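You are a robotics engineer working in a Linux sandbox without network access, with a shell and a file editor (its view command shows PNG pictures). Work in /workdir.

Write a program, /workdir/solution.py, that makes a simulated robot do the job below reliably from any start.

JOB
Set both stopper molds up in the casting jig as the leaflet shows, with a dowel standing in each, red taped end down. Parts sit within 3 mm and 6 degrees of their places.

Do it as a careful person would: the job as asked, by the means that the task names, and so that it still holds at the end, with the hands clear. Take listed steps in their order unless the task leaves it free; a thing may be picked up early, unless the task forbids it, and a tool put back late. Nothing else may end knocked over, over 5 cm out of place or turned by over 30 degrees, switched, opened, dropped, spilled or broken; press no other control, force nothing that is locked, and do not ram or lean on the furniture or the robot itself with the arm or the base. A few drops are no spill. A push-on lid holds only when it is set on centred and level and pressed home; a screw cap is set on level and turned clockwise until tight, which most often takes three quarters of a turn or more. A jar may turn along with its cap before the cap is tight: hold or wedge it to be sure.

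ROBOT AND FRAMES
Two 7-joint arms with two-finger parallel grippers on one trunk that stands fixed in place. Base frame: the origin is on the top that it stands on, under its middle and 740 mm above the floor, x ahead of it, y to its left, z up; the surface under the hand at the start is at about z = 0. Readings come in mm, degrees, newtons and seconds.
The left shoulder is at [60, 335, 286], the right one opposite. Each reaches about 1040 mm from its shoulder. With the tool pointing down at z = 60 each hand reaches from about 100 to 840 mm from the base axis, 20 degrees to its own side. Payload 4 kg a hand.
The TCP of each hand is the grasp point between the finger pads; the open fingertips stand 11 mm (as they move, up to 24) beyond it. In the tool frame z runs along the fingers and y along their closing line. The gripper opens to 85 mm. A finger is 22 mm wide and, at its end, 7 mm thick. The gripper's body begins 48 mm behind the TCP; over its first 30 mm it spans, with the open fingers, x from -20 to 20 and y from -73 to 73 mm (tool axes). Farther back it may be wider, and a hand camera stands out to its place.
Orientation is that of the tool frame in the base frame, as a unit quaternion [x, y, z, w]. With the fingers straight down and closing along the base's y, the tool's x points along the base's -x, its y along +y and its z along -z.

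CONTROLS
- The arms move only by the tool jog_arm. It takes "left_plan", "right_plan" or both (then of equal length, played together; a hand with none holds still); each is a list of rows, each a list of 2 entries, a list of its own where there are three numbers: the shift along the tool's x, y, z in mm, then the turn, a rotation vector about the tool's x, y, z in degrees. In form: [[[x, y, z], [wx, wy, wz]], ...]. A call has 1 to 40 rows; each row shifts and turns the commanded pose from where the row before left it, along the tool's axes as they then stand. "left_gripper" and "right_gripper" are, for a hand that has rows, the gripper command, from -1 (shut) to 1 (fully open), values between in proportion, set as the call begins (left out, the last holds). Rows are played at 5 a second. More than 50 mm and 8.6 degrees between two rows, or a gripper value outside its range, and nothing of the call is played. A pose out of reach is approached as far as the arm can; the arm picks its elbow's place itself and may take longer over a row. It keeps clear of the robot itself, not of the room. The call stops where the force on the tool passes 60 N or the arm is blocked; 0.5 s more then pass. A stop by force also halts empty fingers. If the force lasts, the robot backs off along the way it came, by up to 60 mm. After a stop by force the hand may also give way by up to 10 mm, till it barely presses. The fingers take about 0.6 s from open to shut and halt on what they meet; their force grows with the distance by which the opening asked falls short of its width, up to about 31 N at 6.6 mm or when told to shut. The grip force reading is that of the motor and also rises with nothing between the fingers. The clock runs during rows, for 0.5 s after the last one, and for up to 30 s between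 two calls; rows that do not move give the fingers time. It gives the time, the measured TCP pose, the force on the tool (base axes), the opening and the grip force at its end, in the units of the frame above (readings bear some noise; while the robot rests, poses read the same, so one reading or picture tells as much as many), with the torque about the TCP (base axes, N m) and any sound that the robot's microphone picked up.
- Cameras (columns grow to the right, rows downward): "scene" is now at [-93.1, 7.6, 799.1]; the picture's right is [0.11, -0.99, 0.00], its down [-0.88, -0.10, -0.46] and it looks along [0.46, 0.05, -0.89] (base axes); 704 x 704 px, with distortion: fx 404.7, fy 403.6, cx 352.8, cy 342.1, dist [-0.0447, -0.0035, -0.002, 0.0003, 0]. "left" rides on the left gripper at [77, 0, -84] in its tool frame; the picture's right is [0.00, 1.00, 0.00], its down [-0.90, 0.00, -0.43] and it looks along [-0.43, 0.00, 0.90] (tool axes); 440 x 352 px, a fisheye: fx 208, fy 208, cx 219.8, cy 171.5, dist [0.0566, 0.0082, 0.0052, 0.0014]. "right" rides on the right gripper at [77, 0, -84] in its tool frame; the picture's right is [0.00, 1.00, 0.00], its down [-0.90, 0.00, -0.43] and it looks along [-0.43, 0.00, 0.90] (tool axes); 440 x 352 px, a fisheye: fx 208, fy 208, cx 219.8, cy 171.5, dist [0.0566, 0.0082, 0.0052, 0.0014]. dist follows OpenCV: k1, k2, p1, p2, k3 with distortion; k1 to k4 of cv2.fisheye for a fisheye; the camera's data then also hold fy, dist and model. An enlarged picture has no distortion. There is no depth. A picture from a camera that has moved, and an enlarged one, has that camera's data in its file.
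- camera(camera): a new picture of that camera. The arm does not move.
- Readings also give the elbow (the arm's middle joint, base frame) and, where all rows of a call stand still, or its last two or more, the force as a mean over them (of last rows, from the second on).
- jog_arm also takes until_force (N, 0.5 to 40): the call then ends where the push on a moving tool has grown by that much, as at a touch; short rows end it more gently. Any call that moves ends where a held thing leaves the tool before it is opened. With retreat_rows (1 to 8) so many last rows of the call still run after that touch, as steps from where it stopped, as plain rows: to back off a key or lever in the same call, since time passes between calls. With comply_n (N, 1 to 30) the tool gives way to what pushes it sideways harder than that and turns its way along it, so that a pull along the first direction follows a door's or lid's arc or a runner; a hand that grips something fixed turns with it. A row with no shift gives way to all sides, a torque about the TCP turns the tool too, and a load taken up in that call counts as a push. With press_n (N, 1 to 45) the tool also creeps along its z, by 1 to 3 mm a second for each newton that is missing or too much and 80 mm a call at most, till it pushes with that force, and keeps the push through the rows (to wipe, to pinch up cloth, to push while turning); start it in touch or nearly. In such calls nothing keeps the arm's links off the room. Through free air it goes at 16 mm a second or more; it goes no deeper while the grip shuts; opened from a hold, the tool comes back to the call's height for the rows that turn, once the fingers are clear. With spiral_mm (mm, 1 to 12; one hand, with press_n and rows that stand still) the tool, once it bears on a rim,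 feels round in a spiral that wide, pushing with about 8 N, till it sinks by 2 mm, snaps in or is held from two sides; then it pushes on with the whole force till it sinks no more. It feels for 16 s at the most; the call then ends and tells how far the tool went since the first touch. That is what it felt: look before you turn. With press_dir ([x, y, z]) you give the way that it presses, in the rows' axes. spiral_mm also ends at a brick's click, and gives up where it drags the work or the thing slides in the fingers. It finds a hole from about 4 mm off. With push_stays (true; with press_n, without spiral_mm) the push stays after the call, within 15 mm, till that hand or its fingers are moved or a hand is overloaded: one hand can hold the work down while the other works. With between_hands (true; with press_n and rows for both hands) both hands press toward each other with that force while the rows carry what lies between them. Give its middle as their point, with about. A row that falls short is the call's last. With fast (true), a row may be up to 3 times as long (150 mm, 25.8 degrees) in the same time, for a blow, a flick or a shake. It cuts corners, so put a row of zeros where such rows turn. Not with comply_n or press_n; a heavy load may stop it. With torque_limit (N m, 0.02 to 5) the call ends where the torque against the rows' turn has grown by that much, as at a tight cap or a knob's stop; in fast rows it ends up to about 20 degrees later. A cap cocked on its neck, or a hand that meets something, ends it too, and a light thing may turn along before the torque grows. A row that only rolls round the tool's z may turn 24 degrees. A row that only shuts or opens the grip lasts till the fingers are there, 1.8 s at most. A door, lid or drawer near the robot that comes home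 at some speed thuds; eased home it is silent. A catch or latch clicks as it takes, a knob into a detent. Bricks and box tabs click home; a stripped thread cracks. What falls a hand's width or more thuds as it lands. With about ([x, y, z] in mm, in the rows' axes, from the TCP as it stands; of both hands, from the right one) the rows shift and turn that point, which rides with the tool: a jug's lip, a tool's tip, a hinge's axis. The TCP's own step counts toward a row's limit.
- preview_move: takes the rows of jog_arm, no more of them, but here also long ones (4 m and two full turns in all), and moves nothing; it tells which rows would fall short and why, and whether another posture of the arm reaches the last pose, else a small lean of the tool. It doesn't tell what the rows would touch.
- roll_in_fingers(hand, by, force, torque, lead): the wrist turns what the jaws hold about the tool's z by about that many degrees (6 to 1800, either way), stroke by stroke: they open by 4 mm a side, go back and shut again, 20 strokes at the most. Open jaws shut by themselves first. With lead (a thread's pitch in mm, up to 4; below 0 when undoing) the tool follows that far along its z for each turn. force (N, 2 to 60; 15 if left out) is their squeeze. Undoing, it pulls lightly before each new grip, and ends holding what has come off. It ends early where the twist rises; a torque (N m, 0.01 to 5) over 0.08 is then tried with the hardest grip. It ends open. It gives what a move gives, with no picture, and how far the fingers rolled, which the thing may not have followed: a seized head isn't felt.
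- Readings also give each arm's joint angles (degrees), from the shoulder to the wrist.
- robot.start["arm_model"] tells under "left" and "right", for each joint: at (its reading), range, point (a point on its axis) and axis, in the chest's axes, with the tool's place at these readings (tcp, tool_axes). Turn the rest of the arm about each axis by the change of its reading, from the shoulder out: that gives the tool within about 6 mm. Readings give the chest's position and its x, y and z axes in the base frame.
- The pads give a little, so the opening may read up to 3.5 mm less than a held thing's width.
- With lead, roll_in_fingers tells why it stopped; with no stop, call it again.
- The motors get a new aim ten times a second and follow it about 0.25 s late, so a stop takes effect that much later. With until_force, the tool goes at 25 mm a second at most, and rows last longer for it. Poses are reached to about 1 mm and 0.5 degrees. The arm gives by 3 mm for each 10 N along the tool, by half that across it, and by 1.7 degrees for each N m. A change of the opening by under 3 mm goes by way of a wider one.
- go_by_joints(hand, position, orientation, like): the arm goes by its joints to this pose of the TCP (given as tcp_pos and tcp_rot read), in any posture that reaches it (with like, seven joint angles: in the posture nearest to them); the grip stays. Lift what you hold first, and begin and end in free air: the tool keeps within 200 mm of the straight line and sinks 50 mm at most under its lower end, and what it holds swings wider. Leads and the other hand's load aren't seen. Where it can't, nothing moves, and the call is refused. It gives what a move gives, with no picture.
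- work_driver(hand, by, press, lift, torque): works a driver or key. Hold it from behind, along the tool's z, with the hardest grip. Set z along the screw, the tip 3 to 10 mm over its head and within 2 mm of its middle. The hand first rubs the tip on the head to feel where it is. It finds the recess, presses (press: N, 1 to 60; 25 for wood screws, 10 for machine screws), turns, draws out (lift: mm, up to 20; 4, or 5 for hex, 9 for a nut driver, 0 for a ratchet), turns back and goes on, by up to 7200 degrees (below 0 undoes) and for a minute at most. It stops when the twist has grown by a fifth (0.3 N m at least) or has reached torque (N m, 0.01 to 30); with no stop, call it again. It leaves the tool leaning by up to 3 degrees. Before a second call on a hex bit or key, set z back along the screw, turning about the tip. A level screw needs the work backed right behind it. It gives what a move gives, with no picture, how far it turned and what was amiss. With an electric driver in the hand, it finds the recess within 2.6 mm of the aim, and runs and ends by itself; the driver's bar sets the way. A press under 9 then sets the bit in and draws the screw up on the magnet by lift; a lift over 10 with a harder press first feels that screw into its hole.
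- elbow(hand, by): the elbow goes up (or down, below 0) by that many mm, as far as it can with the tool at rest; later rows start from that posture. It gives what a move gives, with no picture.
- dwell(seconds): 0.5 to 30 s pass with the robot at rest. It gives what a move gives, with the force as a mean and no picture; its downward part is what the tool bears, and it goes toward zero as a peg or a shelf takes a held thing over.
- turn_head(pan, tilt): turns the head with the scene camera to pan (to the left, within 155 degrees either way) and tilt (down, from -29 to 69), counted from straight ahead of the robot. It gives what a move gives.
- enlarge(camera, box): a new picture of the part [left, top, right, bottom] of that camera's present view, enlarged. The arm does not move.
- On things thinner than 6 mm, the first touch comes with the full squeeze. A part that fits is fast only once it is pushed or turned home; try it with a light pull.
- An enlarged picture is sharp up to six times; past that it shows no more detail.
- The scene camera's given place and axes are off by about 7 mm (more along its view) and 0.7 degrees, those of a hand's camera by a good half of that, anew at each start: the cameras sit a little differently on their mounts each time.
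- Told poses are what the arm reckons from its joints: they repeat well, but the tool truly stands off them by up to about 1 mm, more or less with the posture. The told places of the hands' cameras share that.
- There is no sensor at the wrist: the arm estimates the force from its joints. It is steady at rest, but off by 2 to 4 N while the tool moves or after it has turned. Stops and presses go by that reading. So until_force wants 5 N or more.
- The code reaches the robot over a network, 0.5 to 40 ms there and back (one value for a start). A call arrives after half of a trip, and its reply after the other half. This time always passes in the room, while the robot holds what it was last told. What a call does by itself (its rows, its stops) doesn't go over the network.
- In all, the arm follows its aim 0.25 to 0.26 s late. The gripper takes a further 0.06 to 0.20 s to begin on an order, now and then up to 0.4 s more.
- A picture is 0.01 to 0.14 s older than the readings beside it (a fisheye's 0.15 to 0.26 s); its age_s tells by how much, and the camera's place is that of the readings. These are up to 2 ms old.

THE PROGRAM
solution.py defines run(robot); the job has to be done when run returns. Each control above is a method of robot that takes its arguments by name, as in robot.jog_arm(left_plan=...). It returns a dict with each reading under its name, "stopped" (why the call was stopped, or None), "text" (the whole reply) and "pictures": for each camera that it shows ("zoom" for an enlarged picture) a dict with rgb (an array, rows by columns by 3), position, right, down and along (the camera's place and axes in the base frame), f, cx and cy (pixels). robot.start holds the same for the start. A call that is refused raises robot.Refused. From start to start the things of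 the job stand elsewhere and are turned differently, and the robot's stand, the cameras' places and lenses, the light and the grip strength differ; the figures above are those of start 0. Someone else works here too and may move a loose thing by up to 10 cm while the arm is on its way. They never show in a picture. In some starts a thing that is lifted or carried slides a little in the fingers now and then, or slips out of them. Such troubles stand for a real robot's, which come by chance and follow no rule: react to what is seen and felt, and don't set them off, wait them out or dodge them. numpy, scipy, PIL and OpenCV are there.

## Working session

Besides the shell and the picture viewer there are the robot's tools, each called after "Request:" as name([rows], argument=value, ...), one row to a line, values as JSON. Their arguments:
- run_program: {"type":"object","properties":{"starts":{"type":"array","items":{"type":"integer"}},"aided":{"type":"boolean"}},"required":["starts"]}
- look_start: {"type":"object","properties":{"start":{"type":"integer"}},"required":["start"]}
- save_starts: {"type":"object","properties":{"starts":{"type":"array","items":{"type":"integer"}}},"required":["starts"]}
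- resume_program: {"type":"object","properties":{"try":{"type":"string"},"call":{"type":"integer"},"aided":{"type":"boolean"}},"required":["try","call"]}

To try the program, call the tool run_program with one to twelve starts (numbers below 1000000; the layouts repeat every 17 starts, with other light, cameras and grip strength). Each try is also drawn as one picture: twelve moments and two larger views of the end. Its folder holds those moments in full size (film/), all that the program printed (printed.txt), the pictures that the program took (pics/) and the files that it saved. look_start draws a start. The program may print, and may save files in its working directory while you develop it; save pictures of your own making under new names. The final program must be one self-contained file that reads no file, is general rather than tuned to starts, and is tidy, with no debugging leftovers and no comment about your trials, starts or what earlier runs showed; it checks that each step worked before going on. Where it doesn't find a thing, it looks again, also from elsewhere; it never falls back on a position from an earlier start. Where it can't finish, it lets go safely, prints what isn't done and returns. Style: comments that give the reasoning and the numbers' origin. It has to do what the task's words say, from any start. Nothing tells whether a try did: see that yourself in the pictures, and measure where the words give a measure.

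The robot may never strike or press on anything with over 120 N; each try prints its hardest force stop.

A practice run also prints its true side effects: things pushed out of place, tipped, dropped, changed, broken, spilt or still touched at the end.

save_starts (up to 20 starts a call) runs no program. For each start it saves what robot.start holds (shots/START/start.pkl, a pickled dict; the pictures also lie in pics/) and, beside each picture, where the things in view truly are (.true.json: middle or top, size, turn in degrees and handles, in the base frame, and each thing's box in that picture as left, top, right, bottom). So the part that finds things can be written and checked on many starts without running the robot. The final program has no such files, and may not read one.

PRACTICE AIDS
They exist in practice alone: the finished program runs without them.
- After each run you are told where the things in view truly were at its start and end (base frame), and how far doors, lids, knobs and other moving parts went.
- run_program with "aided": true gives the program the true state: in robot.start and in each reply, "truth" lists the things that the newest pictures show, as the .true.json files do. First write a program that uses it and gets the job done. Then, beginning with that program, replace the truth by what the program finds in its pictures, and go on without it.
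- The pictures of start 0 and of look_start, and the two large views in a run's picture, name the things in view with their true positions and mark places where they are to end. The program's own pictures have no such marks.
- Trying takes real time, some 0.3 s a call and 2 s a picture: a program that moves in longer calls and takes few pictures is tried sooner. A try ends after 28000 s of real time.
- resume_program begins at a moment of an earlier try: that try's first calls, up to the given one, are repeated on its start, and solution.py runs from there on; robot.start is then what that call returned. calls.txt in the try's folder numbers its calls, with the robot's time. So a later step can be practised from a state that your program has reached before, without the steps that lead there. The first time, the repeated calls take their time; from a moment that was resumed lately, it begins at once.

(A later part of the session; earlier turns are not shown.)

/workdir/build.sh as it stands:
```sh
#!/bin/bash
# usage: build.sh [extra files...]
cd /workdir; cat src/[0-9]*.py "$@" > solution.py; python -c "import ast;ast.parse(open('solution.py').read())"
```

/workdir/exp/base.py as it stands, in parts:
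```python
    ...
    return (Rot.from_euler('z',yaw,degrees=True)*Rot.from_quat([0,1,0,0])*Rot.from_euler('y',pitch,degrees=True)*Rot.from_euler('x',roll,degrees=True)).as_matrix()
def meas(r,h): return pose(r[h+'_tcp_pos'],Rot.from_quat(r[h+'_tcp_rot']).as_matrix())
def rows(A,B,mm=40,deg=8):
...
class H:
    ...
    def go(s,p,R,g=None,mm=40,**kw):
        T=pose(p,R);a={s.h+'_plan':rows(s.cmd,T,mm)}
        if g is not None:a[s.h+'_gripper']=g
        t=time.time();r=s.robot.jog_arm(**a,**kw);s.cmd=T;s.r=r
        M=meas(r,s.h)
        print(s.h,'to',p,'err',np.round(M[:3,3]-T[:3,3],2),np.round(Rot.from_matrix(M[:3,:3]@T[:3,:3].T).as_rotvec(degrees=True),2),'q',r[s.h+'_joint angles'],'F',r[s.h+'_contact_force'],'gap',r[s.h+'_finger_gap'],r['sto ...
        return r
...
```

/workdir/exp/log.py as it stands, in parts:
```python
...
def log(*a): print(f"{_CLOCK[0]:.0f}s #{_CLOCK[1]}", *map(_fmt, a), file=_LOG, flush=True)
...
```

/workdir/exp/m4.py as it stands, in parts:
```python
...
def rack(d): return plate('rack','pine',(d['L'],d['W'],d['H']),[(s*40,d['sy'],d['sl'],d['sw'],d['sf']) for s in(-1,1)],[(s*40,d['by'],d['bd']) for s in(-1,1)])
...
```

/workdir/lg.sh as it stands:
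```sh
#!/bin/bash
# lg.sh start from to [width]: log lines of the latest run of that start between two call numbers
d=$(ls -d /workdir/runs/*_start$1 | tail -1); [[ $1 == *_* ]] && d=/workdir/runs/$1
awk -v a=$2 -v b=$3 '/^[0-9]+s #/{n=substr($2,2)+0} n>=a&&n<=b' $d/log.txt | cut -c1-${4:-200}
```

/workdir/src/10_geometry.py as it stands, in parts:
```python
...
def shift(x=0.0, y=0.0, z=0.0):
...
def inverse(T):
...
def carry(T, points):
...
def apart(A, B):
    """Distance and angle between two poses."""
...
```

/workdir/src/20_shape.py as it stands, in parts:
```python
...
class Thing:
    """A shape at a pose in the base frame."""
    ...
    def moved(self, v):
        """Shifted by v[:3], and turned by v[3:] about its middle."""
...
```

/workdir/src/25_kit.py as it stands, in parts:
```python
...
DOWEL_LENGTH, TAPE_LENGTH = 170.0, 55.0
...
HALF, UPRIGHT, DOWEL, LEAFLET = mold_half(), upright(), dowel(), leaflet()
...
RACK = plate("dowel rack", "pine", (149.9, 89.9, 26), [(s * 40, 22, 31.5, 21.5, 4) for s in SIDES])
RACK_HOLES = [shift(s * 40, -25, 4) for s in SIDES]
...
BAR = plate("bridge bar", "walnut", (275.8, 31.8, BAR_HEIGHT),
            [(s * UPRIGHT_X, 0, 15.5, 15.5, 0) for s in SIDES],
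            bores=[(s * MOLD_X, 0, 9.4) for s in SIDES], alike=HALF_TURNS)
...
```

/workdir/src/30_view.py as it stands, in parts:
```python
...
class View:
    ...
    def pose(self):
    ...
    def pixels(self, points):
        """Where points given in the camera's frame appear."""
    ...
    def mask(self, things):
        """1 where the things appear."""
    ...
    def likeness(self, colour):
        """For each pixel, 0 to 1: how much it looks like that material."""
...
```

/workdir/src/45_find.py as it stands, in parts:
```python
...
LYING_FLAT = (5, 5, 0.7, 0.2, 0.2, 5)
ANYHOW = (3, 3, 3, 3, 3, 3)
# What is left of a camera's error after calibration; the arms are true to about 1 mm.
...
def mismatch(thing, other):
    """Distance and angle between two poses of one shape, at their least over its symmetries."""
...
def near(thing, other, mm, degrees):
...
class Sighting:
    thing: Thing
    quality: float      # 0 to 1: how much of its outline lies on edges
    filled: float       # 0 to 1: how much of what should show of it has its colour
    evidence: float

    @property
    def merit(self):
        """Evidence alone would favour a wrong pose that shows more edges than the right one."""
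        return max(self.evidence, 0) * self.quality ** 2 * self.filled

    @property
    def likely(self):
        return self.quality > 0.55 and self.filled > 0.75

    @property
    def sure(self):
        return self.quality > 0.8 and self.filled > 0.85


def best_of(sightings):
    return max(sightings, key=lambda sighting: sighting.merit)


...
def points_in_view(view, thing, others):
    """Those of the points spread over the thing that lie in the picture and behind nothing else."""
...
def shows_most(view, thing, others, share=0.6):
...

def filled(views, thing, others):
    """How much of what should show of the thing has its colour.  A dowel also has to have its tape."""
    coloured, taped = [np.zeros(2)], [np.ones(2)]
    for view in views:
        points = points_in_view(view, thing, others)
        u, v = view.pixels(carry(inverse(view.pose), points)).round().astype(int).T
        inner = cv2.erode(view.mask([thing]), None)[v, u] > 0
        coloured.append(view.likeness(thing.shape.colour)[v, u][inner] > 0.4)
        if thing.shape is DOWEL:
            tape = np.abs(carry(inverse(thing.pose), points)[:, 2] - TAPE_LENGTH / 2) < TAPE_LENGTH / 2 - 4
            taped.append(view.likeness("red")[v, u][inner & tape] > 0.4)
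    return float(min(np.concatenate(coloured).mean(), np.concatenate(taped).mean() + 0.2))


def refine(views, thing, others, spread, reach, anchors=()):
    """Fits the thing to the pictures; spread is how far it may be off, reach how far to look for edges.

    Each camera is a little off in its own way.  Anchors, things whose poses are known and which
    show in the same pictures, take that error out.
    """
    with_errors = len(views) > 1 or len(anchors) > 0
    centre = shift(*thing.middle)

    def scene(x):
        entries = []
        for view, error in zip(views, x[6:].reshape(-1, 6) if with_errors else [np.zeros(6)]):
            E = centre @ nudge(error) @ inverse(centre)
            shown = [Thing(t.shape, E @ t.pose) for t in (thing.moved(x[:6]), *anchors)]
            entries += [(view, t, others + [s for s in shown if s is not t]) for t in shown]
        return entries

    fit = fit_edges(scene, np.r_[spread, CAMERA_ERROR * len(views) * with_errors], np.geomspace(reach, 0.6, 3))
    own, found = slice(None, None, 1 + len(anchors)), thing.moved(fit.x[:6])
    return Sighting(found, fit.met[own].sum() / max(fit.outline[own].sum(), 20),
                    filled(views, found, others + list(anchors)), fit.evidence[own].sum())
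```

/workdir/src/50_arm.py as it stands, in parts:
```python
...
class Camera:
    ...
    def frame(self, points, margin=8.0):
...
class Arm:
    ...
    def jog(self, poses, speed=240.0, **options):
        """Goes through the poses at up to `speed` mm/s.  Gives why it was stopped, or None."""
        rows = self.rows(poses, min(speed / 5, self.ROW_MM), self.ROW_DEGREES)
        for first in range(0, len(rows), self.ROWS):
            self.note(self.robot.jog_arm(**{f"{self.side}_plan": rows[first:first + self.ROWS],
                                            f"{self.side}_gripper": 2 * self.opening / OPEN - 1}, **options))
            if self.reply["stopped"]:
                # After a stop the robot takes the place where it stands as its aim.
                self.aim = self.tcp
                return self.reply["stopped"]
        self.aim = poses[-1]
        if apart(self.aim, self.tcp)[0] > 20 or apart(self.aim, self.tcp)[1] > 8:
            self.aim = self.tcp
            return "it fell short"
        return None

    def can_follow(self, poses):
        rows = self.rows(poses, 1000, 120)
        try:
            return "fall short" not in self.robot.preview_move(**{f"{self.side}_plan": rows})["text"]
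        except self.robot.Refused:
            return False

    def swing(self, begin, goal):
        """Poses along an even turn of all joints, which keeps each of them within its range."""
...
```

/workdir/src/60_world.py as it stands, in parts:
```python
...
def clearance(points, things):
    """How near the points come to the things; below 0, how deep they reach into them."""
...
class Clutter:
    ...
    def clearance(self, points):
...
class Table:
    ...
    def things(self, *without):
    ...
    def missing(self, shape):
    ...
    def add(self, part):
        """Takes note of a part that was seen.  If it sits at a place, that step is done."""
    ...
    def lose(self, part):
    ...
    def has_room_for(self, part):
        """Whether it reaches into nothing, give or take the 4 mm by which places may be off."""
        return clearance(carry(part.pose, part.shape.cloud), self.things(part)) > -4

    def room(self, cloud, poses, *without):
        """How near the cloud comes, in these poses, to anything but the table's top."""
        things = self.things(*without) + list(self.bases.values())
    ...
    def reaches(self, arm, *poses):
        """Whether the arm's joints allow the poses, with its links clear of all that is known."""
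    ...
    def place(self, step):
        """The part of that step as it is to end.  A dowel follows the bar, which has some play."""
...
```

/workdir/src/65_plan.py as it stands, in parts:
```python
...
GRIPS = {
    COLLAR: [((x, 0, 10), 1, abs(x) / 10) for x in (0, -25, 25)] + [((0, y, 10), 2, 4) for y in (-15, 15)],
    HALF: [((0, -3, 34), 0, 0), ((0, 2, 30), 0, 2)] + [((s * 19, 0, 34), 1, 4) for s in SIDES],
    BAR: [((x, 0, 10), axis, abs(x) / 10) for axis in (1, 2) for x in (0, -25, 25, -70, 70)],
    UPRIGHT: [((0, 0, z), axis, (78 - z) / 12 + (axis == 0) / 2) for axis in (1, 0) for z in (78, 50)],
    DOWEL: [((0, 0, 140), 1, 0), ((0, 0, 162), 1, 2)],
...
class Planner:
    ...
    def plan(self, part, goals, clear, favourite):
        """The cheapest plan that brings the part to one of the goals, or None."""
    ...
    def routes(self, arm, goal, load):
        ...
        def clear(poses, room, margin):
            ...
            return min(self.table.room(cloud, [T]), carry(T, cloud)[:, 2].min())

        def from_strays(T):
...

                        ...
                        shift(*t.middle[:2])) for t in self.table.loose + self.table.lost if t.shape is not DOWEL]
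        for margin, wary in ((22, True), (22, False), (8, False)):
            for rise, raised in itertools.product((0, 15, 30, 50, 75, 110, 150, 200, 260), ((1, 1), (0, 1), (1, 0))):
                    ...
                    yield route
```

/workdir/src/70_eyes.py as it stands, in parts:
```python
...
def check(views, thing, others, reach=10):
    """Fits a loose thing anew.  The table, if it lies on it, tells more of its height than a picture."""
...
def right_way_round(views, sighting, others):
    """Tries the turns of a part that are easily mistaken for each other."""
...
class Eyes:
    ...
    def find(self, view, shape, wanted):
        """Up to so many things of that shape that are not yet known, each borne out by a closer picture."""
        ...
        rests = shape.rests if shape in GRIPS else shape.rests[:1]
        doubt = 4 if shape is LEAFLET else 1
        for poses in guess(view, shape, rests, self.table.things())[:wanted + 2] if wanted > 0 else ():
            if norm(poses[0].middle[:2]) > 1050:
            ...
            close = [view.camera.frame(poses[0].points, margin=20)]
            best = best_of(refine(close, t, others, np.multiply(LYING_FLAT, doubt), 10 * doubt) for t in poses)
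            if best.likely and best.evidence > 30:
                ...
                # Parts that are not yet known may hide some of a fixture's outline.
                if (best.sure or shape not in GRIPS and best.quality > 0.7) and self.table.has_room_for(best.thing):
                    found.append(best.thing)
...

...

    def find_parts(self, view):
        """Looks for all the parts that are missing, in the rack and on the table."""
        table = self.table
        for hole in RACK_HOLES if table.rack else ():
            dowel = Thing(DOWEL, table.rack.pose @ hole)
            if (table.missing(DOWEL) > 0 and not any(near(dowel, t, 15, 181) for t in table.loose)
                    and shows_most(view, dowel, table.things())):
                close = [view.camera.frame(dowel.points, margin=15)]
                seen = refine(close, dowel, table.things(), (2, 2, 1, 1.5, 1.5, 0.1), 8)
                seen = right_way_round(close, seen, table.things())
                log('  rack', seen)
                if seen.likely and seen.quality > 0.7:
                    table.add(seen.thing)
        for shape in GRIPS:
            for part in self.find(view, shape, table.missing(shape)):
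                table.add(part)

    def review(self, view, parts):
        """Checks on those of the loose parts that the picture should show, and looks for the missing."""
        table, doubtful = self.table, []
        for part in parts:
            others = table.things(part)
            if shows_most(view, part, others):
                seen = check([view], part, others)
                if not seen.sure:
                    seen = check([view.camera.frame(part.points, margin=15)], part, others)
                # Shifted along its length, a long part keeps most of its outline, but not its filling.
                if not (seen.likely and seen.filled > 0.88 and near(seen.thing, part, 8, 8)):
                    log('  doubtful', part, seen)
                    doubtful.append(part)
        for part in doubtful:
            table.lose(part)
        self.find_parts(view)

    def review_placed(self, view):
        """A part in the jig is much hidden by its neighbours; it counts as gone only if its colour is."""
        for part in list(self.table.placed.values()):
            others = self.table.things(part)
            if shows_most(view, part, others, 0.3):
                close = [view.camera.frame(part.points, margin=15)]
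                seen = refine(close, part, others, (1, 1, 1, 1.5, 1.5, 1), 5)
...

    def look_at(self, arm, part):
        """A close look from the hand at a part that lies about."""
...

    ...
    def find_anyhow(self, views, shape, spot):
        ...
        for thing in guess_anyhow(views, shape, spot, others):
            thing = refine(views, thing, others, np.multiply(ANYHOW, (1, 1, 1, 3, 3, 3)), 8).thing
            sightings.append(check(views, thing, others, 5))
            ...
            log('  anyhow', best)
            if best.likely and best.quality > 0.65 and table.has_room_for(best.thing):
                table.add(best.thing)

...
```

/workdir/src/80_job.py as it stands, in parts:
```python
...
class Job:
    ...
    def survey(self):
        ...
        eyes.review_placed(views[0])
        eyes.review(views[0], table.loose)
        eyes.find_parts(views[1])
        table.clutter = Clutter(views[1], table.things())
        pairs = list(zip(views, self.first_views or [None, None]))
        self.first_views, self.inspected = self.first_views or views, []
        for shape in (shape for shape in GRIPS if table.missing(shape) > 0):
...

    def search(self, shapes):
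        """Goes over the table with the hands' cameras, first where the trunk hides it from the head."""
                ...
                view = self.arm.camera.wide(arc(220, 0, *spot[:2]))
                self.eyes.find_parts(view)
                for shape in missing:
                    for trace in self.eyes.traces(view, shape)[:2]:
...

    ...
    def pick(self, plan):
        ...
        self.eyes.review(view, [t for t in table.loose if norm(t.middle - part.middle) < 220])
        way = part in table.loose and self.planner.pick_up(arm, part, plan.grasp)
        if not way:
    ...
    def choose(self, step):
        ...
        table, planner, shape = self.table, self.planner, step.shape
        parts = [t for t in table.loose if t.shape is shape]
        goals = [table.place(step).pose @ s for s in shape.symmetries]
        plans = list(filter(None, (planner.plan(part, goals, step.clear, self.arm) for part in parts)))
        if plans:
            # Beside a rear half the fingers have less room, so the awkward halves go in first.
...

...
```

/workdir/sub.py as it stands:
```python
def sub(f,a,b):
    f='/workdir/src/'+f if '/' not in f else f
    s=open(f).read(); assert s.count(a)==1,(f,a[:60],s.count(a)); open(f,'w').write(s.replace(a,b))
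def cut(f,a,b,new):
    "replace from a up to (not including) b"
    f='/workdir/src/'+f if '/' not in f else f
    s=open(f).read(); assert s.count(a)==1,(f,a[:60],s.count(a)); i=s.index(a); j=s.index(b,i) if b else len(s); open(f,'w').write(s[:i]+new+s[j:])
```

```bash
cd /workdir && cat > /tmp/e.py <<'E'
from sub import *
cut('45_find.py','    @property\n    def likely','def best_of','''    @property
    def likely(self):
        """Enough for a thing that is expected there: seen at a slant, faces mirror other colours."""
        return self.quality > 0.55 and self.filled > 0.6

    @property
    def good(self):
        return self.quality > 0.68 and self.filled > 0.76

    @property
    def sure(self):
        return self.quality > 0.8 and self.filled > 0.85


''')
cut('45_find.py','def filled(','def refine(','''def filled(views, thing, others):
    """How much of what should show of the thing has its colour, in the view where that is most.

    A dowel whose tape is not red gets no more than 0.7, as the red pales when seen from above.
    """
    shares, taped = [], [np.ones(2)]
    for view in views:
        points = points_in_view(view, thing, others)
        u, v = view.pixels(carry(inverse(view.pose), points)).round().astype(int).T
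        inner = cv2.erode(view.mask([thing]), None)[v, u] > 0
        shares.append((view.likeness(thing.shape.colour)[v, u][inner] > 0.4).sum() / (inner.sum() + 2))
        if thing.shape is DOWEL:
            tape = np.abs(carry(inverse(thing.pose), points)[:, 2] - TAPE_LENGTH / 2) < TAPE_LENGTH / 2 - 4
            taped.append(view.likeness("red")[v, u][inner & tape] > 0.4)
    return float(min(max(shares), 0.7 + 0.5 * np.concatenate(taped).mean()))


''')
sub('45_find.py','ANYHOW = (3, 3, 3, 3, 3, 3)','ANYHOW = (3, 3, 2, 2, 2, 3)')
sub('70_eyes.py','np.multiply(ANYHOW, (1, 1, 1, 3, 3, 3))','(3, 3, 3, 9, 9, 9)')
sub('70_eyes.py','if best.likely and best.quality > 0.65 and table','if best.good and table')
sub('70_eyes.py','''        doubt = 4 if shape is LEAFLET else 1
''','''        spread, reach = ((20, 20, 0.1, 0.1, 0.1, 10), 40) if shape is LEAFLET else (LYING_FLAT, 10)
''')
sub('70_eyes.py','np.multiply(LYING_FLAT, doubt), 10 * doubt)','spread, reach)')
sub('70_eyes.py','if (best.sure or shape not in GRIPS and best.quality > 0.7) and','if (best.sure if shape in GRIPS else best.good) and')
cut('70_eyes.py','    def find_parts(','    def look_at(','''    def find_parts(self, view):
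        """Looks on the table for all the parts that are missing."""
        for shape in GRIPS:
            for part in self.find(view, shape, self.table.missing(shape)):
                self.table.add(part)

    def confirm(self, view, part):
        """A sighting of the part about where it is thought to be, or None."""
        # Shifted along its length, a long part keeps most of its outline: it must not fit better so.
        along = np.r_[20 * part.pose[:2, np.argmax(part.shape.size)], np.zeros(4)]
        seen = best_of(check([view], part.moved(k * along), self.table.things(part)) for k in (0, -1, 1))
        log('  confirm', part, seen)
        return seen if seen.likely and near(seen.thing, part, 8, 8) else None

    def review(self, view, parts):
        """Checks on those of the loose parts that the picture should show; in doubt, in a closer one."""
        gone = [part for part in parts if shows_most(view, part, self.table.things(part))
                and not (self.confirm(view, part) or self.confirm(view.camera.frame(part.points, 30), part))]
        for part in gone:
            log('  doubtful', part)
            self.table.lose(part)

    def review_placed(self, view):
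        """A part in the jig is much hidden by its neighbours: it counts as gone only if its colour
        is, or if no more of its edges show than chance would give."""
        for part in list(self.table.placed.values()):
            others = self.table.things(part)
            if shows_most(view, part, others, 0.3):
                seen = refine([view.camera.frame(part.points, 15)], part, others, (1, 1, 1, 1.5, 1.5, 1), 5)
                if seen.filled < 0.5 or seen.evidence < 10:
                    log('  placed', seen, mismatch(seen.thing, part))
                    self.table.lose(part)

    def recover(self, view):
        """Looks for missing parts where they were last, and for dowels in their rack."""
        table = self.table
        racked = [Thing(DOWEL, table.rack.pose @ hole) for hole in RACK_HOLES if table.rack]
        for part in table.lost + racked:
            others = table.things()
            if table.missing(part.shape) > 0 and table.has_room_for(part) and shows_most(view, part, others, 0.3):
                close = view.camera.frame(part.points, 25)
                seen = self.confirm(close, part)
                seen = seen and right_way_round([close], seen, others)
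                if seen and seen.good:
                    table.add(seen.thing)

''')
sub('60_world.py','''        """Whether it reaches into nothing, give or take the 4 mm by which places may be off."""
        return clearance(carry(part.pose, part.shape.cloud), self.things(part)) > -4
''','''        """Whether it reaches into nothing, give or take the 4 mm by which places may be off."""
        others = self.things(part)
        return (clearance(carry(part.pose, part.shape.cloud), others) > -4
                and not any(near(part, other, 8, 181) for other in others))
''')
sub('80_job.py','''        eyes.review(views[0], table.loose)
        eyes.find_parts(views[1])
''','''        eyes.review(views[0], table.loose)
        eyes.recover(views[0])
        for view in views:
            eyes.find_parts(view)
''')
sub('80_job.py','''        way = part in table.loose and''','''        self.eyes.find_parts(view)
        way = part in table.loose and''')
cut('50_arm.py','        self.aim = poses[-1]\n','    def can_follow','''        mm, degrees = apart(poses[-1], self.tcp)
        # Rows count from the aim, so the least error in its turn grows to millimetres on a long way.
        # Beyond the arm's own scatter, the reading tells the aim better than the reckoning does.
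        self.aim = self.tcp if mm > 1.8 or degrees > 0.8 else poses[-1]
        return "it fell short" if mm > 20 or degrees > 8 else None

''')
cut('65_plan.py','        for margin, wary in ((22',None,'''        rises = sorted(itertools.product((0, 20, 45, 75, 110, 150, 200, 260), repeat=2), key=norm)
        for margin, wary in ((22, True), (22, False), (8, False)):
            for first, last in rises:
                begin, end = shift(z=first) @ arm.aim, shift(z=last) @ goal
                route = [begin] * (first > 0) + arm.swing(begin, end) + [goal]
                if (self.table.reaches(arm, *route[:-1])
                        and (not wary or clear(route, from_strays, 8)) and clear(route, from_things, margin)):
                    yield route


''')
sub('80_job.py','''        parts = [t for t in table.loose if t.shape is shape]
        goals = [table.place(step).pose @ s for s in shape.symmetries]
        plans = list(filter(None, (planner.plan(part, goals, step.clear, self.arm) for part in parts)))
''','''        place = table.place(step).pose
        way_in = np.vstack([carry(shift(z=z) @ place, shape.cloud) for z in np.linspace(0, step.clear, 3)])
        # What has fallen on the place has to be the first to go.
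        parts = ([t for t in table.loose if clearance(way_in, [t]) < 0]
                 or [t for t in table.loose if t.shape is shape])
        goals = [place @ s for s in shape.symmetries]
        plans = list(filter(None, (planner.plan(t, goals, step.clear, self.arm) for t in parts if t.shape is shape)))
''')
E
python /tmp/e.py 2>&1 || (cp /tmp/e.py e_tmp.py && python e_tmp.py; rm e_tmp.py); ./build.sh exp/log.py; grep -n "def clear" -A8 src/65_plan.py
```

```text
209:        def clear(poses, room, margin):
210-            # Where the way begins or ends in a narrow place, the margin builds up from there.
211-            limits = [(end[:3, 3], room(end) - 1.5) for end in ends]
212-            return all(room(T) >= min(margin, *[r + 0.1 * norm((T[:3, 3] - p)[:2]) for p, r in limits])
213-                       for T in between([arm.aim] + poses))
214-
215-        def from_things(T):
216-            return min(self.table.room(cloud, [T]), carry(T, cloud)[:, 2].min())
217-
```

```bash
cd /workdir && cat > e_tmp.py <<'E'
from sub import *
sub('65_plan.py','''        rises = sorted(itertools.product((0, 20, 45, 75, 110, 150, 200, 260), repeat=2), key=norm)
''','''        # A level way is preferred to a slanting one, which passes lower over what may have gone unseen.
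        rises = sorted(itertools.product((0, 20, 45, 75, 110, 150, 200, 260), repeat=2),
                       key=lambda rise: sum(rise) + 2 * abs(arm.aim[2, 3] + rise[0] - goal[2, 3] - rise[1]))
''')
sub('60_world.py','''        others = self.things(part)
        return (clearance''','''        # The solids leave out the bores for the dowels.
        others = [t for t in self.things(part) if not (part.shape is DOWEL and t.shape in (BAR, RACK))]
        return (clearance''')
E
python e_tmp.py; rm e_tmp.py; ./build.sh exp/log.py; ls exp; git log --oneline 2>/dev/null | head -3
```

```text
base.py
c2.py
chroma.py
dev.py
e1.py
e2.py
f1.py
g1.py
g2.py
g3.py
grip.py
like.py
log.py
m1.py
m2.py
m3.py
m4.py
m5.py
m6.py
show.py
t_fill.py
```

Request:
run_program(starts=[5,8,10,11])

```text
start 5: the program ran to its end; ended at 650 s after 454 calls; force stops 8, the hardest at 62 N; side effects: none; picture: runs/022_start5/film.png
truly, at the start (base frame, mm): mold half middle [69.0, 185.0, 23.0], turned -75.0 degrees; mold half middle [100.0, 64.0, 23.0], turned 40.0 degrees; mold half middle [315.0, 205.0, 23.0], turned -95.0 degrees; mold half middle [167.0, 314.0, 23.0], turned 127.0 degrees; mold collar middle [442.0, 409.0, 10.0], turned 142.0 degrees; upright middle [410.0, -296.0, 62.0], turned -96.0 degrees; taped dowel middle [250.0, -135.0, 89.0], turned -90.0 degrees; upright middle [448.0, -217.0, 62.0], turned 112.0 degrees; taped dowel middle [250.0, -215.0, 89.0], turned -90.0 degrees; bridge bar middle [370.0, 61.0, 10.0], turned -89.0 degrees; leaflet middle [516.0, 57.0, 133.0], turned -91.0 degrees; brass post middle [292.0, -340.0, 93.0], turned -90.0 degrees
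truly, at the end (base frame, mm): mold half middle [224.0, 32.0, 33.0], turned -90.0 degrees; mold half middle [246.0, 32.0, 33.0], turned 90.0 degrees; mold half middle [224.0, 128.0, 33.0], turned -90.0 degrees; mold half middle [246.0, 128.0, 33.0], turned 90.0 degrees; mold collar middle [235.0, 80.0, 34.0], turned -90.0 degrees; upright middle [235.0, -38.0, 72.0], turned 90.0 degrees; taped dowel middle [234.0, 128.0, 107.0], turned -90.0 degrees; upright middle [235.0, 198.0, 72.0], turned -90.0 degrees; taped dowel middle [235.0, 32.0, 107.0], turned -90.0 degrees; bridge bar middle [234.0, 80.0, 120.0], turned 90.0 degrees; red scrap tray middle [230.0, 830.0, 13.0], turned -90.0 degrees; walnut base middle [235.0, -660.0, 13.0], turned -90.0 degrees; amber pane middle [370.0, 845.0, 52.0], turned -90.0 degrees; raindrop middle [143.0, -574.0, 18.0], turned -90.0 degrees; lantern frame middle [315.0, 1080.0, 107.0], turned -90.0 degrees; amber pane middle [315.0, 1028.0, 56.0], turned 0.0 degrees
right front mold half: the right arm does not get to its rest
right front mold half: the arm was stopped (stopped in row 18 (right hand): the force on the tool passed its limit at 60 N (the readings are from after the stop); the commanded pose is now the measured one)
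right front mold half: the arm was stopped (stopped in row 4 (right hand): the force on the tool passed its limit at 60 N (the readings are from after the stop); the commanded pose is now the measured one)
right front mold half: the arm was stopped (stopped in row 5 (right hand): the force on the tool passed its limit at 60 N (the readings are from after the stop); the commanded pose is now the measured one)
right front mold half: the arm was stopped (stopped in row 6 (right hand): the force on the tool passed its limit at 60 N (the readings are from after the stop); the commanded pose is now the measured one)
All ten parts are seen at their places.

start 8: the program ran to its end; ended at 788 s after 533 calls; force stops 2, the hardest at 60 N; side effects: none; picture: runs/022_start8/film.png
truly, at the start (base frame, mm): mold half middle [412.0, 158.0, 23.0], turned 104.0 degrees; mold half middle [269.0, 174.0, 23.0], turned -37.0 degrees; mold half middle [116.0, 32.0, 23.0], turned 59.0 degrees; mold half middle [160.0, 280.0, 23.0], turned 178.0 degrees; mold collar middle [289.0, 352.0, 10.0], turned -11.0 degrees; upright middle [151.0, -153.0, 62.0], turned -61.0 degrees; taped dowel middle [300.0, -235.0, 89.0], turned -90.0 degrees; upright middle [129.0, -265.0, 62.0], turned 6.0 degrees; taped dowel middle [300.0, -315.0, 89.0], turned -90.0 degrees; bridge bar middle [178.0, 30.0, 10.0], turned 88.0 degrees; leaflet middle [519.0, -130.0, 133.0], turned -91.0 degrees; brass post middle [342.0, -440.0, 93.0], turned -90.0 degrees; long stem middle [342.0, -480.0, 55.0], turned -90.0 degrees; short stem middle [298.0, -460.0, 35.0], turned -90.0 degrees; long stem middle [342.0, -520.0, 55.0], turned -90.0 degrees; brass post middle [342.0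, -560.0, 93.0], turned -90.0 degrees
truly, at the end (base frame, mm): mold half middle [274.0, 28.0, 33.0], turned -90.0 degrees; mold half middle [296.0, -68.0, 33.0], turned 90.0 degrees; mold half middle [297.0, 28.0, 33.0], turned 90.0 degrees; mold half middle [274.0, -68.0, 33.0], turned -90.0 degrees; mold collar middle [285.0, -20.0, 34.0], turned -90.0 degrees; upright middle [285.0, 98.0, 72.0], turned 90.0 degrees; taped dowel middle [285.0, 28.0, 107.0], turned -89.0 degrees; upright middle [285.0, -138.0, 72.0], turned 90.0 degrees; taped dowel middle [285.0, -68.0, 107.0], turned -90.0 degrees; bridge bar middle [285.0, -19.0, 120.0], turned -90.0 degrees; raindrop middle [193.0, -674.0, 18.0], turned -90.0 degrees; walnut base middle [285.0, -760.0, 13.0], turned -90.0 degrees; lantern frame middle [365.0, 980.0, 107.0], turned -90.0 degrees; red scrap tray middle [280.0, 730.0, 13.0], turned -90.0 degrees; raindrop middle [193.0, -618.0, 18.0], turned -90.0 degrees; amber pane middle [365.0, 928.0, 56.0], turned 0.0 degrees
left rear mold half: the arm was stopped (stopped in row 19 (right hand): the force on the tool passed its limit at 60 N (the readings are from after the stop); the commanded pose is now the measured one)
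left rear mold half: the arm was stopped (it fell short)
left rear mold half: the part left the fingers
right upright: the part left the fingers
right upright: the arm was stopped (stopped in row 23 (right hand): the force on the tool passed its limit at 60 N (the readings are from after the stop); the commanded pose is now the measured one)
All ten parts are seen at their places.

start 10: the program ran to its end; ended at 637 s after 460 calls; force stops 0; side effects: none; picture: runs/022_start10/film.png
truly, at the start (base frame, mm): mold half middle [212.0, 358.0, 23.0], turned 47.0 degrees; mold half middle [251.0, 269.0, 23.0], turned -120.0 degrees; mold half middle [399.0, 117.0, 23.0], turned 85.0 degrees; mold half middle [75.0, 82.0, 23.0], turned 3.0 degrees; mold collar middle [391.0, 267.0, 10.0], turned -178.0 degrees; upright middle [440.0, -64.0, 62.0], turned 159.0 degrees; taped dowel middle [350.0, -235.0, 89.0], turned -90.0 degrees; upright middle [147.0, 4.0, 62.0], turned 70.0 degrees; taped dowel middle [350.0, -315.0, 89.0], turned -90.0 degrees; bridge bar middle [238.0, -51.0, 10.0], turned -91.0 degrees; leaflet middle [608.0, 12.0, 133.0], turned -90.0 degrees; brass post middle [392.0, -440.0, 93.0], turned -90.0 degrees; long stem middle [392.0, -480.0, 55.0], turned -90.0 degrees; short stem middle [348.0, -460.0, 35.0], turned -90.0 degrees; short stem middle [348.0, -500.0, 35.0], turned -90.0 degrees; long stem middle [392.0, -520.0, 55.0], turned -90.0 degrees
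truly, at the end (base frame, mm): mold half middle [346.0, -68.0, 33.0], turned 90.0 degrees; mold half middle [324.0, 28.0, 33.0], turned -90.0 degrees; mold half middle [346.0, 28.0, 33.0], turned 90.0 degrees; mold half middle [324.0, -68.0, 33.0], turned -90.0 degrees; mold collar middle [335.0, -21.0, 34.0], turned 90.0 degrees; upright middle [335.0, -138.0, 72.0], turned -90.0 degrees; taped dowel middle [335.0, 28.0, 107.0], turned -91.0 degrees; upright middle [335.0, 98.0, 72.0], turned -91.0 degrees; taped dowel middle [335.0, -68.0, 107.0], turned -90.0 degrees; bridge bar middle [335.0, -20.0, 120.0], turned 90.0 degrees; raindrop middle [243.0, -674.0, 18.0], turned -90.0 degrees; walnut base middle [335.0, -760.0, 13.0], turned -90.0 degrees; lantern roof middle [415.0, 980.0, 138.0], turned -90.0 degrees; raindrop middle [243.0, -618.0, 18.0], turned -90.0 degrees; red scrap tray middle [330.0, 730.0, 13.0], turned -90.0 degrees; lantern frame middle [415.0, 980.0, 107.0], turned -90.0 degrees
right rear mold half: there is no clear way for the arm
right rear mold half: there is no clear way for the arm
right dowel: the part is not to be made out in the fingers
All ten parts are seen at their places.

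start 11: the program ran to its end; ended at 584 s after 423 calls; force stops 0; side effects: none; picture: runs/022_start11/film.png
truly, at the start (base frame, mm): mold half middle [347.0, 368.0, 23.0], turned -58.0 degrees; mold half middle [460.0, 123.0, 23.0], turned 3.0 degrees; mold half middle [452.0, 449.0, 23.0], turned -88.0 degrees; mold half middle [450.0, 345.0, 23.0], turned -98.0 degrees; mold collar middle [186.0, 338.0, 10.0], turned 96.0 degrees; upright middle [423.0, 32.0, 62.0], turned -36.0 degrees; taped dowel middle [350.0, -135.0, 89.0], turned -90.0 degrees; upright middle [222.0, -135.0, 62.0], turned -6.0 degrees; taped dowel middle [350.0, -215.0, 89.0], turned -90.0 degrees; bridge bar middle [212.0, 34.0, 10.0], turned 85.0 degrees; leaflet middle [607.0, 105.0, 133.0], turned -93.0 degrees; brass post middle [392.0, -340.0, 93.0], turned -90.0 degrees
truly, at the end (base frame, mm): mold half middle [346.0, 32.0, 33.0], turned 90.0 degrees; mold half middle [346.0, 128.0, 33.0], turned 90.0 degrees; mold half middle [324.0, 128.0, 33.0], turned -90.0 degrees; mold half middle [325.0, 32.0, 33.0], turned -90.0 degrees; mold collar middle [335.0, 80.0, 34.0], turned 90.0 degrees; upright middle [335.0, 198.0, 72.0], turned 90.0 degrees; taped dowel middle [335.0, 129.0, 107.0], turned -90.0 degrees; upright middle [335.0, -38.0, 72.0], turned 90.0 degrees; taped dowel middle [335.0, 32.0, 107.0], turned -30.0 degrees; bridge bar middle [335.0, 81.0, 120.0], turned -90.0 degrees; red scrap tray middle [330.0, 830.0, 13.0], turned -90.0 degrees; walnut base middle [335.0, -660.0, 13.0], turned -90.0 degrees; raindrop middle [243.0, -574.0, 18.0], turned -90.0 degrees
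collar: there is no clear way for the arm
collar: there is no clear way for the arm
right dowel: the part is not where the hand expected it
All ten parts are seen at their places.
```

```bash
cd /workdir && cp solution.py /workdir/exp/sol_022.py; for s in 5 8; do grep -n -B3 -A1 "STOPPED\|fell short" runs/022_start$s/log.txt | cut -c1-170 | head -48; echo; done
```

```text
108-288s #190 lowered -15 True [-2.02 0.64 -0.05 -0.25 -0.32 0.51] [75.0 62.0 16 54.0 -16 66.0 -152.0]
109-291s #192 > survey
110-291s #192 > travel T([150.0 -790.0 380.0] cam 30 lean 0)
111:298s #194 STOPPED stopped in row 18 (right hand): the force on the tool passed its limit at 62 N (the readings are from after the stop); the commanded pose is now the
112-298s #194 ! travel Trouble('the arm was stopped (stopped in row 18 (right hand): the force on the tool passed its limit at 62 N (the readings are from after the stop)
113-298s #194 > park right
114:302s #196 STOPPED stopped (right hand): the force on the tool passed its limit at 60 N (the readings are from after the stop); the commanded pose is now the measured 
115:303s #197 STOPPED stopped in row 4 (right hand): the force on the tool passed its limit at 60 N (the readings are from after the stop); the commanded pose is now the 
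116-303s #197 ! park Trouble('the right arm does not get to its rest')
117-303s #197 ! survey Trouble('the right arm does not get to its rest')
118-303s #197 > survey
119-303s #197 > travel T([150.0 -790.0 380.0] cam 30 lean 0)
120:305s #199 STOPPED stopped in row 8 (right hand): the force on the tool passed its limit at 60 N (the readings are from after the stop); the commanded pose is now the 
121-305s #199 ! travel Trouble('the arm was stopped (stopped in row 8 (right hand): the force on the tool passed its limit at 60 N (the readings are from after the stop);
--
130-313s #207 > attempt right front mold half
131-313s #207 choose -> [Plan(right <mold half [291.7 299.0 22.9] yaw -90.5 up [-0 0 1]> tcp [288.6 299.0 41.7] lean 0/0 cam 180/180 w 50 gc 0.0 open 70 cost 2.6) True] (
132-313s #207 > travel T([288.2 298.4 181.7] cam 180 lean 0)
133:322s #209 STOPPED stopped in row 18 (right hand): the force on the tool passed its limit at 60 N (the readings are from after the stop); the commanded pose is now the
134-322s #209 ! travel Trouble('the arm was stopped (stopped in row 18 (right hand): the force on the tool passed its limit at 60 N (the readings are from after the stop)
--
136-322s #209 > attempt right front mold half
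137-322s #209 choose -> [Plan(right <mold half [291.7 299.0 22.9] yaw -90.5 up [-0 0 1]> tcp [288.6 299.0 41.7] lean 0/0 cam -0/-0 w 50 gc 0.0 open 70 cost 2.1) True] (0.
138-322s #209 > travel T([288.2 298.4 181.7] cam -0 lean 0)
139:324s #211 STOPPED stopped in row 4 (right hand): the force on the tool passed its limit at 60 N (the readings are from after the stop); the commanded pose is now the 
140-324s #211 ! travel Trouble('the arm was stopped (stopped in row 4 (right hand): the force on the tool passed its limit at 60 N (the readings are from after the stop);
--
142-324s #211 > attempt right front mold half
143-324s #211 choose -> [Plan(right <mold half [291.7 299.0 22.9] yaw -90.5 up [-0 0 1]> tcp [284.6 299.0 41.7] lean 0/0 cam 180/180 w 50 gc 0.7 open 70 cost 4.0) True] (
144-324s #211 > travel T([284.2 298.4 181.7] cam 180 lean 0)
145:326s #213 STOPPED stopped in row 5 (right hand): the force on the tool passed its limit at 60 N (the readings are from after the stop); the commanded pose is now the 
146-326s #213 ! travel Trouble('the arm was stopped (stopped in row 5 (right hand): the force on the tool passed its limit at 60 N (the readings are from after the stop);
--
148-326s #213 > attempt right front mold half
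149-326s #213 choose -> [Plan(right <mold half [291.7 299.0 22.9] yaw -90.5 up [-0 0 1]> tcp [284.6 299.0 41.7] lean 0/0 cam -0/-0 w 50 gc 0.7 open 70 cost 4.0) True] (0.
150-326s #213 > travel T([284.2 298.4 181.7] cam -0 lean 0)
151:328s #215 STOPPED stopped in row 6 (right hand): the force on the tool passed its limit at 60 N (the readings are from after the stop); the commanded pose is now the 
152-328s #215 ! travel Trouble('the arm was stopped (stopped in row 6 (right hand): the force on the tool passed its limit at 60 N (the readings are from after the stop);

51-68s #61 > attempt left rear mold half
52-68s #61 choose -> [Plan(right <mold half [160.6 280.8 23.2] yaw 178.0 up [-0 -0 1]> tcp [182.4 280.0 44.6] lean 15/15 cam -2/-90 w 22 gc 4.0 open 42 cost 8.0) True] (3
53-68s #61 > travel T([218.5 278.0 179.9] cam -2 lean 15)
54:85s #64 STOPPED stopped in row 19 (right hand): the force on the tool passed its limit at 60 N (the readings are from after the stop); the commanded pose is now the me
55-85s #64 ! travel Trouble('the arm was stopped (stopped in row 19 (right hand): the force on the tool passed its limit at 60 N (the readings are from after the stop); t
--
57-85s #64 > attempt left rear mold half
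58-85s #64 choose -> [Plan(right <mold half [160.6 280.8 23.2] yaw 178.0 up [-0 -0 1]> tcp [160.5 277.8 44.4] lean 30/30 cam -92/180 w 50 gc 1.0 open 70 cost 8.3) True] (
59-85s #64 > travel T([158.0 207.3 165.3] cam -92 lean 30)
60:93s #66 ! travel Trouble('the arm was stopped (it fell short)')
61:93s #66 ! attempt Trouble('the arm was stopped (it fell short)')
62-93s #66 > attempt left rear mold half
--
72-117s #80 ! attempt Trouble('the part left the fingers')
73-117s #80 > survey
74-117s #80 > travel T([150.0 -790.0 380.0] cam 30 lean 0)
75:118s #82 STOPPED stopped in row 1 (right hand): the held thing left the tool; the commanded pose is now the measured one
76-118s #82 ! travel Trouble('the arm was stopped (stopped in row 1 (right hand): the held thing left the tool; the commanded pose is now the measured one)')
--
230-510s #344 ! attempt Trouble('the part left the fingers')
231-510s #344 > survey
232-510s #344 > travel T([150.0 790.0 380.0] cam -30 lean 0)
233:516s #346 STOPPED stopped in row 26 (left hand): the held thing left the tool; the commanded pose is now the measured one
234-516s #346 SOUND thud, thud
--
264-594s #399 choose -> [Plan(right <upright [424.9 441.7 9.61] yaw -44.4 up [0 1 0]> tcp [405.8 422.1 26.8] lean 45/45 cam 46/-0 w 30 gc 3.6 open 50 cost 15.2) True] (0.
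265-594s #399 > travel T([150.0 790.0 380.0] cam -30 lean 0)
266-608s #401 > travel T([336.8 351.7 126.2] cam 46 lean 45)
267:613s #403 STOPPED stopped in row 23 (right hand): the force on the tool passed its limit at 60 N (the readings are from after the stop); the commanded pose is now the
268-613s #403 ! travel Trouble('the arm was stopped (stopped in row 23 (right hand): the force on the tool passed its limit at 60 N (the readings are from after the stop)
```

```bash
cd /workdir && cat > cl.py <<'E'
# usage: cl.py start n n-m ... : short form of calls
import sys,re,glob
d=sorted(glob.glob(f'/workdir/runs/*_start{sys.argv[1]}'))[-1] if '_' not in sys.argv[1] else '/workdir/runs/'+sys.argv[1]
want=set()
for a in sys.argv[2:]:
    lo,_,hi=a.partition('-');want|=set(range(int(lo),int(hi or lo)+1))
side='right'
for l in open(d+'/calls.log'):
    if not l[0].isdigit(): continue
    n=int(l.split()[0]);head=l[:l.index('}')+1]
    if 'left' in head: side='left'
    elif 'right' in head: side='right'
    if n in want:
        g=lambda k:(re.search(k+r': ([^|]*)',l) or [0,''])[1].strip().replace(', ',' ')
        extra=[p.strip()[:90] for p in l.split('|') if re.search('stopped|sound|short|thud',p)]
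        print(re.sub(r"(\.\d\d)\d+",r"\1",head).replace("'",'')[:70],g('time_s'),g(side+'_tcp_pos'),'F',g(side+'_contact_force'),'gap',g(side+'_finger_gap'),'q',g(side+'_joint angles'),'el',g(side+'_elbow'),*extra)
E
python cl.py 5 192 194 196 197 199 209 211 213 215; python cl.py 8 62-66 75-82 340-346 403; ./lg.sh 5 160 190 230 | grep -v "  " | head -20
```

```text
192 jog_arm {right_plan: 8, right_gripper: np.float64(-0.25)} 290.7 [290.8 280.3 115.6] F [0.3 0.8 -0.8] gap 31.9 q [75.4 57.2 17.2 50.4 -15.2 74.4 -152.7] el [155.0 12.0 511.8]
194 jog_arm {right_plan: 40, right_gripper: np.float64(-0.25)} 298.2 [582.8 -34.1 318.8] F [-0.1 -1.8 0.4] gap 31.9 q [36.3 39.6 12.9 47.5 -5.1 89.9 -78.6] el [281.1 -174.9 609.0] stopped in row 18 (right hand): the force on the tool passed its limit at 62 N (the readin
196 go_by_joints {hand: right, position: [150.0, -790.0, 380.0], like: 302.0 [592.2 -118.0 426.1] F [-1.7 -1.9 4.5] gap 31.9 q [31.7 31.3 13.4 43.8 0.4 95.7 -64.2] el [250.2 -220.0 644.9] stopped (right hand): the force on the tool passed its limit at 60 N (the readings are fro
197 jog_arm {right_plan: 25, right_gripper: np.float64(-0.25)} 303.3 [592.6 -178.9 430.2] F [-2.1 3.3 0.6] gap 31.9 q [30.4 23.6 12.9 57.2 7.4 85.5 -51.4] el [210.0 -249.0 671.0] stopped in row 4 (right hand): the force on the tool passed its limit at 60 N (the reading
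199 jog_arm {right_plan: 23, right_gripper: np.float64(-0.25)} 305.4 [581.3 -383.4 432.1] F [0.1 -0.6 -2.2] gap 31.9 q [8.4 18.5 12.0 64.2 7.0 83.0 -13.7] el [194.1 -315.9 683.8] stopped in row 8 (right hand): the force on the tool passed its limit at 60 N (the reading
209 jog_arm {right_plan: 40, right_gripper: 0.64} 322.2 [586.1 -492.5 390.8] F [-1.7 -1.6 -0.3] gap 69.5 q [-24.2 33.0 -14.1 46.8 6.5 97.6 103.7] el [266.0 -428.1 638.9] stopped in row 18 (right hand): the force on the tool passed its limit at 60 N (the readin
211 jog_arm {right_plan: 29, right_gripper: 0.64} 323.7 [586.6 -459.3 391.0] F [-4.0 -2.3 1.0] gap 69.5 q [-21.7 29.7 -13.1 52.5 4.3 93.2 91.6] el [249.9 -412.1 652.2] stopped in row 4 (right hand): the force on the tool passed its limit at 60 N (the reading
213 jog_arm {right_plan: 23, right_gripper: 0.64} 325.6 [582.8 -345.0 374.8] F [-0.8 -1.4 -0.9] gap 72.0 q [-12.7 29.5 -17.3 56.2 4.9 93.2 92.4] el [259.1 -380.6 653.3] stopped in row 5 (right hand): the force on the tool passed its limit at 60 N (the reading
215 jog_arm {right_plan: 20, right_gripper: 0.64} 327.8 [582.4 -186.0 360.5] F [-3.4 -1.8 0.3] gap 75.6 q [8.5 31.8 -12.1 54.3 4.7 92.3 49.2] el [279.1 -303.0 643.9] stopped in row 6 (right hand): the force on the tool passed its limit at 60 N (the reading
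62 elbow {hand: right, by: 200} 80.8 [152.2 -790.5 379.6] F [3.7 -2.4 2.4] gap 85.1 q [-71.6 21.6 11.9 66.4 -4.5 92.4 112.8] el [103.9 -480.0 676.9]
63 preview_move {right_plan: 11}   F  gap  q  el 
64 jog_arm {right_plan: 40, right_gripper: -0.01} 85.1 [611.7 -342.8 356.1] F [3.3 -0.8 2.0] gap 41.4 q [-6.9 30.3 3.1 58.1 -14.2 88.1 16.5] el [270.9 -360.9 649.1] stopped in row 19 (right hand): the force on the tool passed its limit at 60 N (the readin
65 preview_move {right_plan: 10}   F  gap  q  el 
66 jog_arm {right_plan: 23, right_gripper: 0.64} 93.1 [139.7 188.1 165.2] F [2.4 -4.3 1.1] gap 70.7 q [73.3 23.9 -4.7 114.5 -21.3 14.6 -149.2] el [113.9 -169.0 670.9]
75 dwell {seconds: 0.5} 110.8 [182.8 279.5 45.3] F [0.5 -2.1 0.6] gap 41.4 q [66.1 61.1 -13.3 58.1 -2.7 65.7 -73.6] el [213.8 3.8 489.8]
76 enlarge {camera: right, box: [182, 156, 268, 282]}   F  gap  q  el 
77 jog_arm {right_plan: 1, right_gripper: -1.0} 112.2 [182.9 279.6 45.4] F [0.9 -1.8 0.8] gap 22.0 q [66.1 61.1 -13.3 58.0 -2.7 65.7 -73.6] el [213.8 3.8 489.8]
78 jog_arm {right_plan: 6, right_gripper: -1.0} 113.9 [182.9 279.5 85.5] F [0.8 -2.0 -2.0] gap 22.0 q [66.2 58.2 -13.3 56.6 -3.0 69.9 -74.4] el [208.9 -5.9 508.9]
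79 preview_move {right_plan: 6}   F  gap  q  el 
80 jog_arm {right_plan: 14, right_gripper: -1.0} 117.3 [296.7 5.6 97.6] F [-0.1 -0.3 -0.3] gap 0.0 q [48.6 25.9 2.1 122.4 -28.7 23.5 -111.1] el [185.9 -196.0 664.0]
81 preview_move {right_plan: 15}   F  gap  q  el 
82 jog_arm {right_plan: 33, right_gripper: -1.0} 118.1 [297.9 7.3 100.2] F [0.5 0.2 0.6] gap 0.0 q [49.0 25.6 2.6 122.2 -28.9 23.7 -111.0] el [183.2 -196.0 664.9] stopped in row 1 (right hand): the held thing left the tool; the commanded pose is now the
340 jog_arm {left_plan: 1, left_gripper: -1.0} 503.8 [132.2 -264.9 90.6] F [0.4 -0.7 0.3] gap 20.1 q [69.7 56.5 2.6 64.0 -32.8 72.0 -59.8] el [187.0 3.1 518.1]
341 jog_arm {left_plan: 6, left_gripper: -1.0} 505.7 [152.7 -263.3 126.0] F [-1.0 0.1 -0.2] gap 20.1 q [68.0 54.8 3.0 60.5 -31.8 77.3 -61.1] el [193.9 13.0 528.0]
342 preview_move {left_plan: 5}   F  gap  q  el 
343 jog_arm {left_plan: 15, left_gripper: -1.0} 509.3 [286.4 -134.2 142.0] F [-0.9 -1.6 -0.7] gap 17.5 q [63.8 27.2 13.1 115.8 -63.4 25.6 -87.9] el [151.1 159.2 659.0]
344 dwell {seconds: 0.5} 510.3 [286.3 -134.2 142.1] F [-1.4 -2.2 -0.5] gap 14.1 q [63.8 27.3 13.2 115.8 -63.4 25.8 -87.8] el [150.9 157.8 659.0]
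345 preview_move {left_plan: 15}   F  gap  q  el 
346 jog_arm {left_plan: 32, left_gripper: -1.0} 516.0 [436.5 632.3 359.2] F [-2.0 1.6 -1.9] gap 0.0 q [-17.1 20.6 39.1 75.9 -20.3 83.2 54.2] el [202.9 381.0 678.1] heard: thud, thud stopped in row 26 (left hand): the held thing left the tool; the commanded pose is now the
403 jog_arm {right_plan: 40, right_gripper: 0.17} 613.0 [667.1 -243.5 361.1] F [-0.6 0.5 0.0] gap 50.2 q [14.8 24.0 -1.2 72.9 18.2 59.7 12.5] el [226.9 -292.0 670.0] stopped in row 23 (right hand): the force on the tool passed its limit at 60 N (the readin
231s #163 steered 5 [0.34 -0.79 -17.43 0.3 0.19 -0.12]
234s #164 lowered -4 True [-0.16 0.12 -0.33 0.18 0.19 -0.12] [61.0 43.0 -14 97.0 14 42.0 97.0]
238s #169 in place? <mold half [223.6 127.6 33.7] yaw -90.2 up [-0 -0.01 1]> q0.93 f0.92 e202 [1.06 0.34]
238s #169 > attempt right front mold half
238s #169 choose -> [Plan(right <mold half [68.9 185.9 23.3] yaw -74.9 up [-0 0 1]> tcp [73.8 167.5 45.1] lean 0/0 cam -75/-90 w 22 gc 4.0 open 42 cost 5.2) False] (9.6)
238s #169 > travel T([73.8 167.2 185.1] cam -75 lean 0)
262s #177 look_at -> <mold half [68.3 186.0 23.0] yaw -75.0 up [-0 -0 1]> q0.98 f1.00 e219 (0.3)
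267s #180 look_at -> <mold half [68.4 185.9 23.4] yaw -75.0 up [0 -0 1]> q0.94 f1.00 e182 (0.3)
270s #182 > set_down T([290.0 300.0 0] cam -90 lean 180)
270s #182 > travel T([290.4 280.9 84.5] cam -90 lean 0)
282s #188 in_hand -> <mold half [293.4 298.3 62.4] yaw -90.0 up [-0.01 -0 1]> q0.91 f0.96 e142 (1.5)
282s #188 hold changed [0.55 -1.85 0.65 -0.04 -0.39 -0.39]
288s #190 lowered -15 True [-2.02 0.64 -0.05 -0.25 -0.32 0.51] [75.0 62.0 16 54.0 -16 66.0 -152.0]
```

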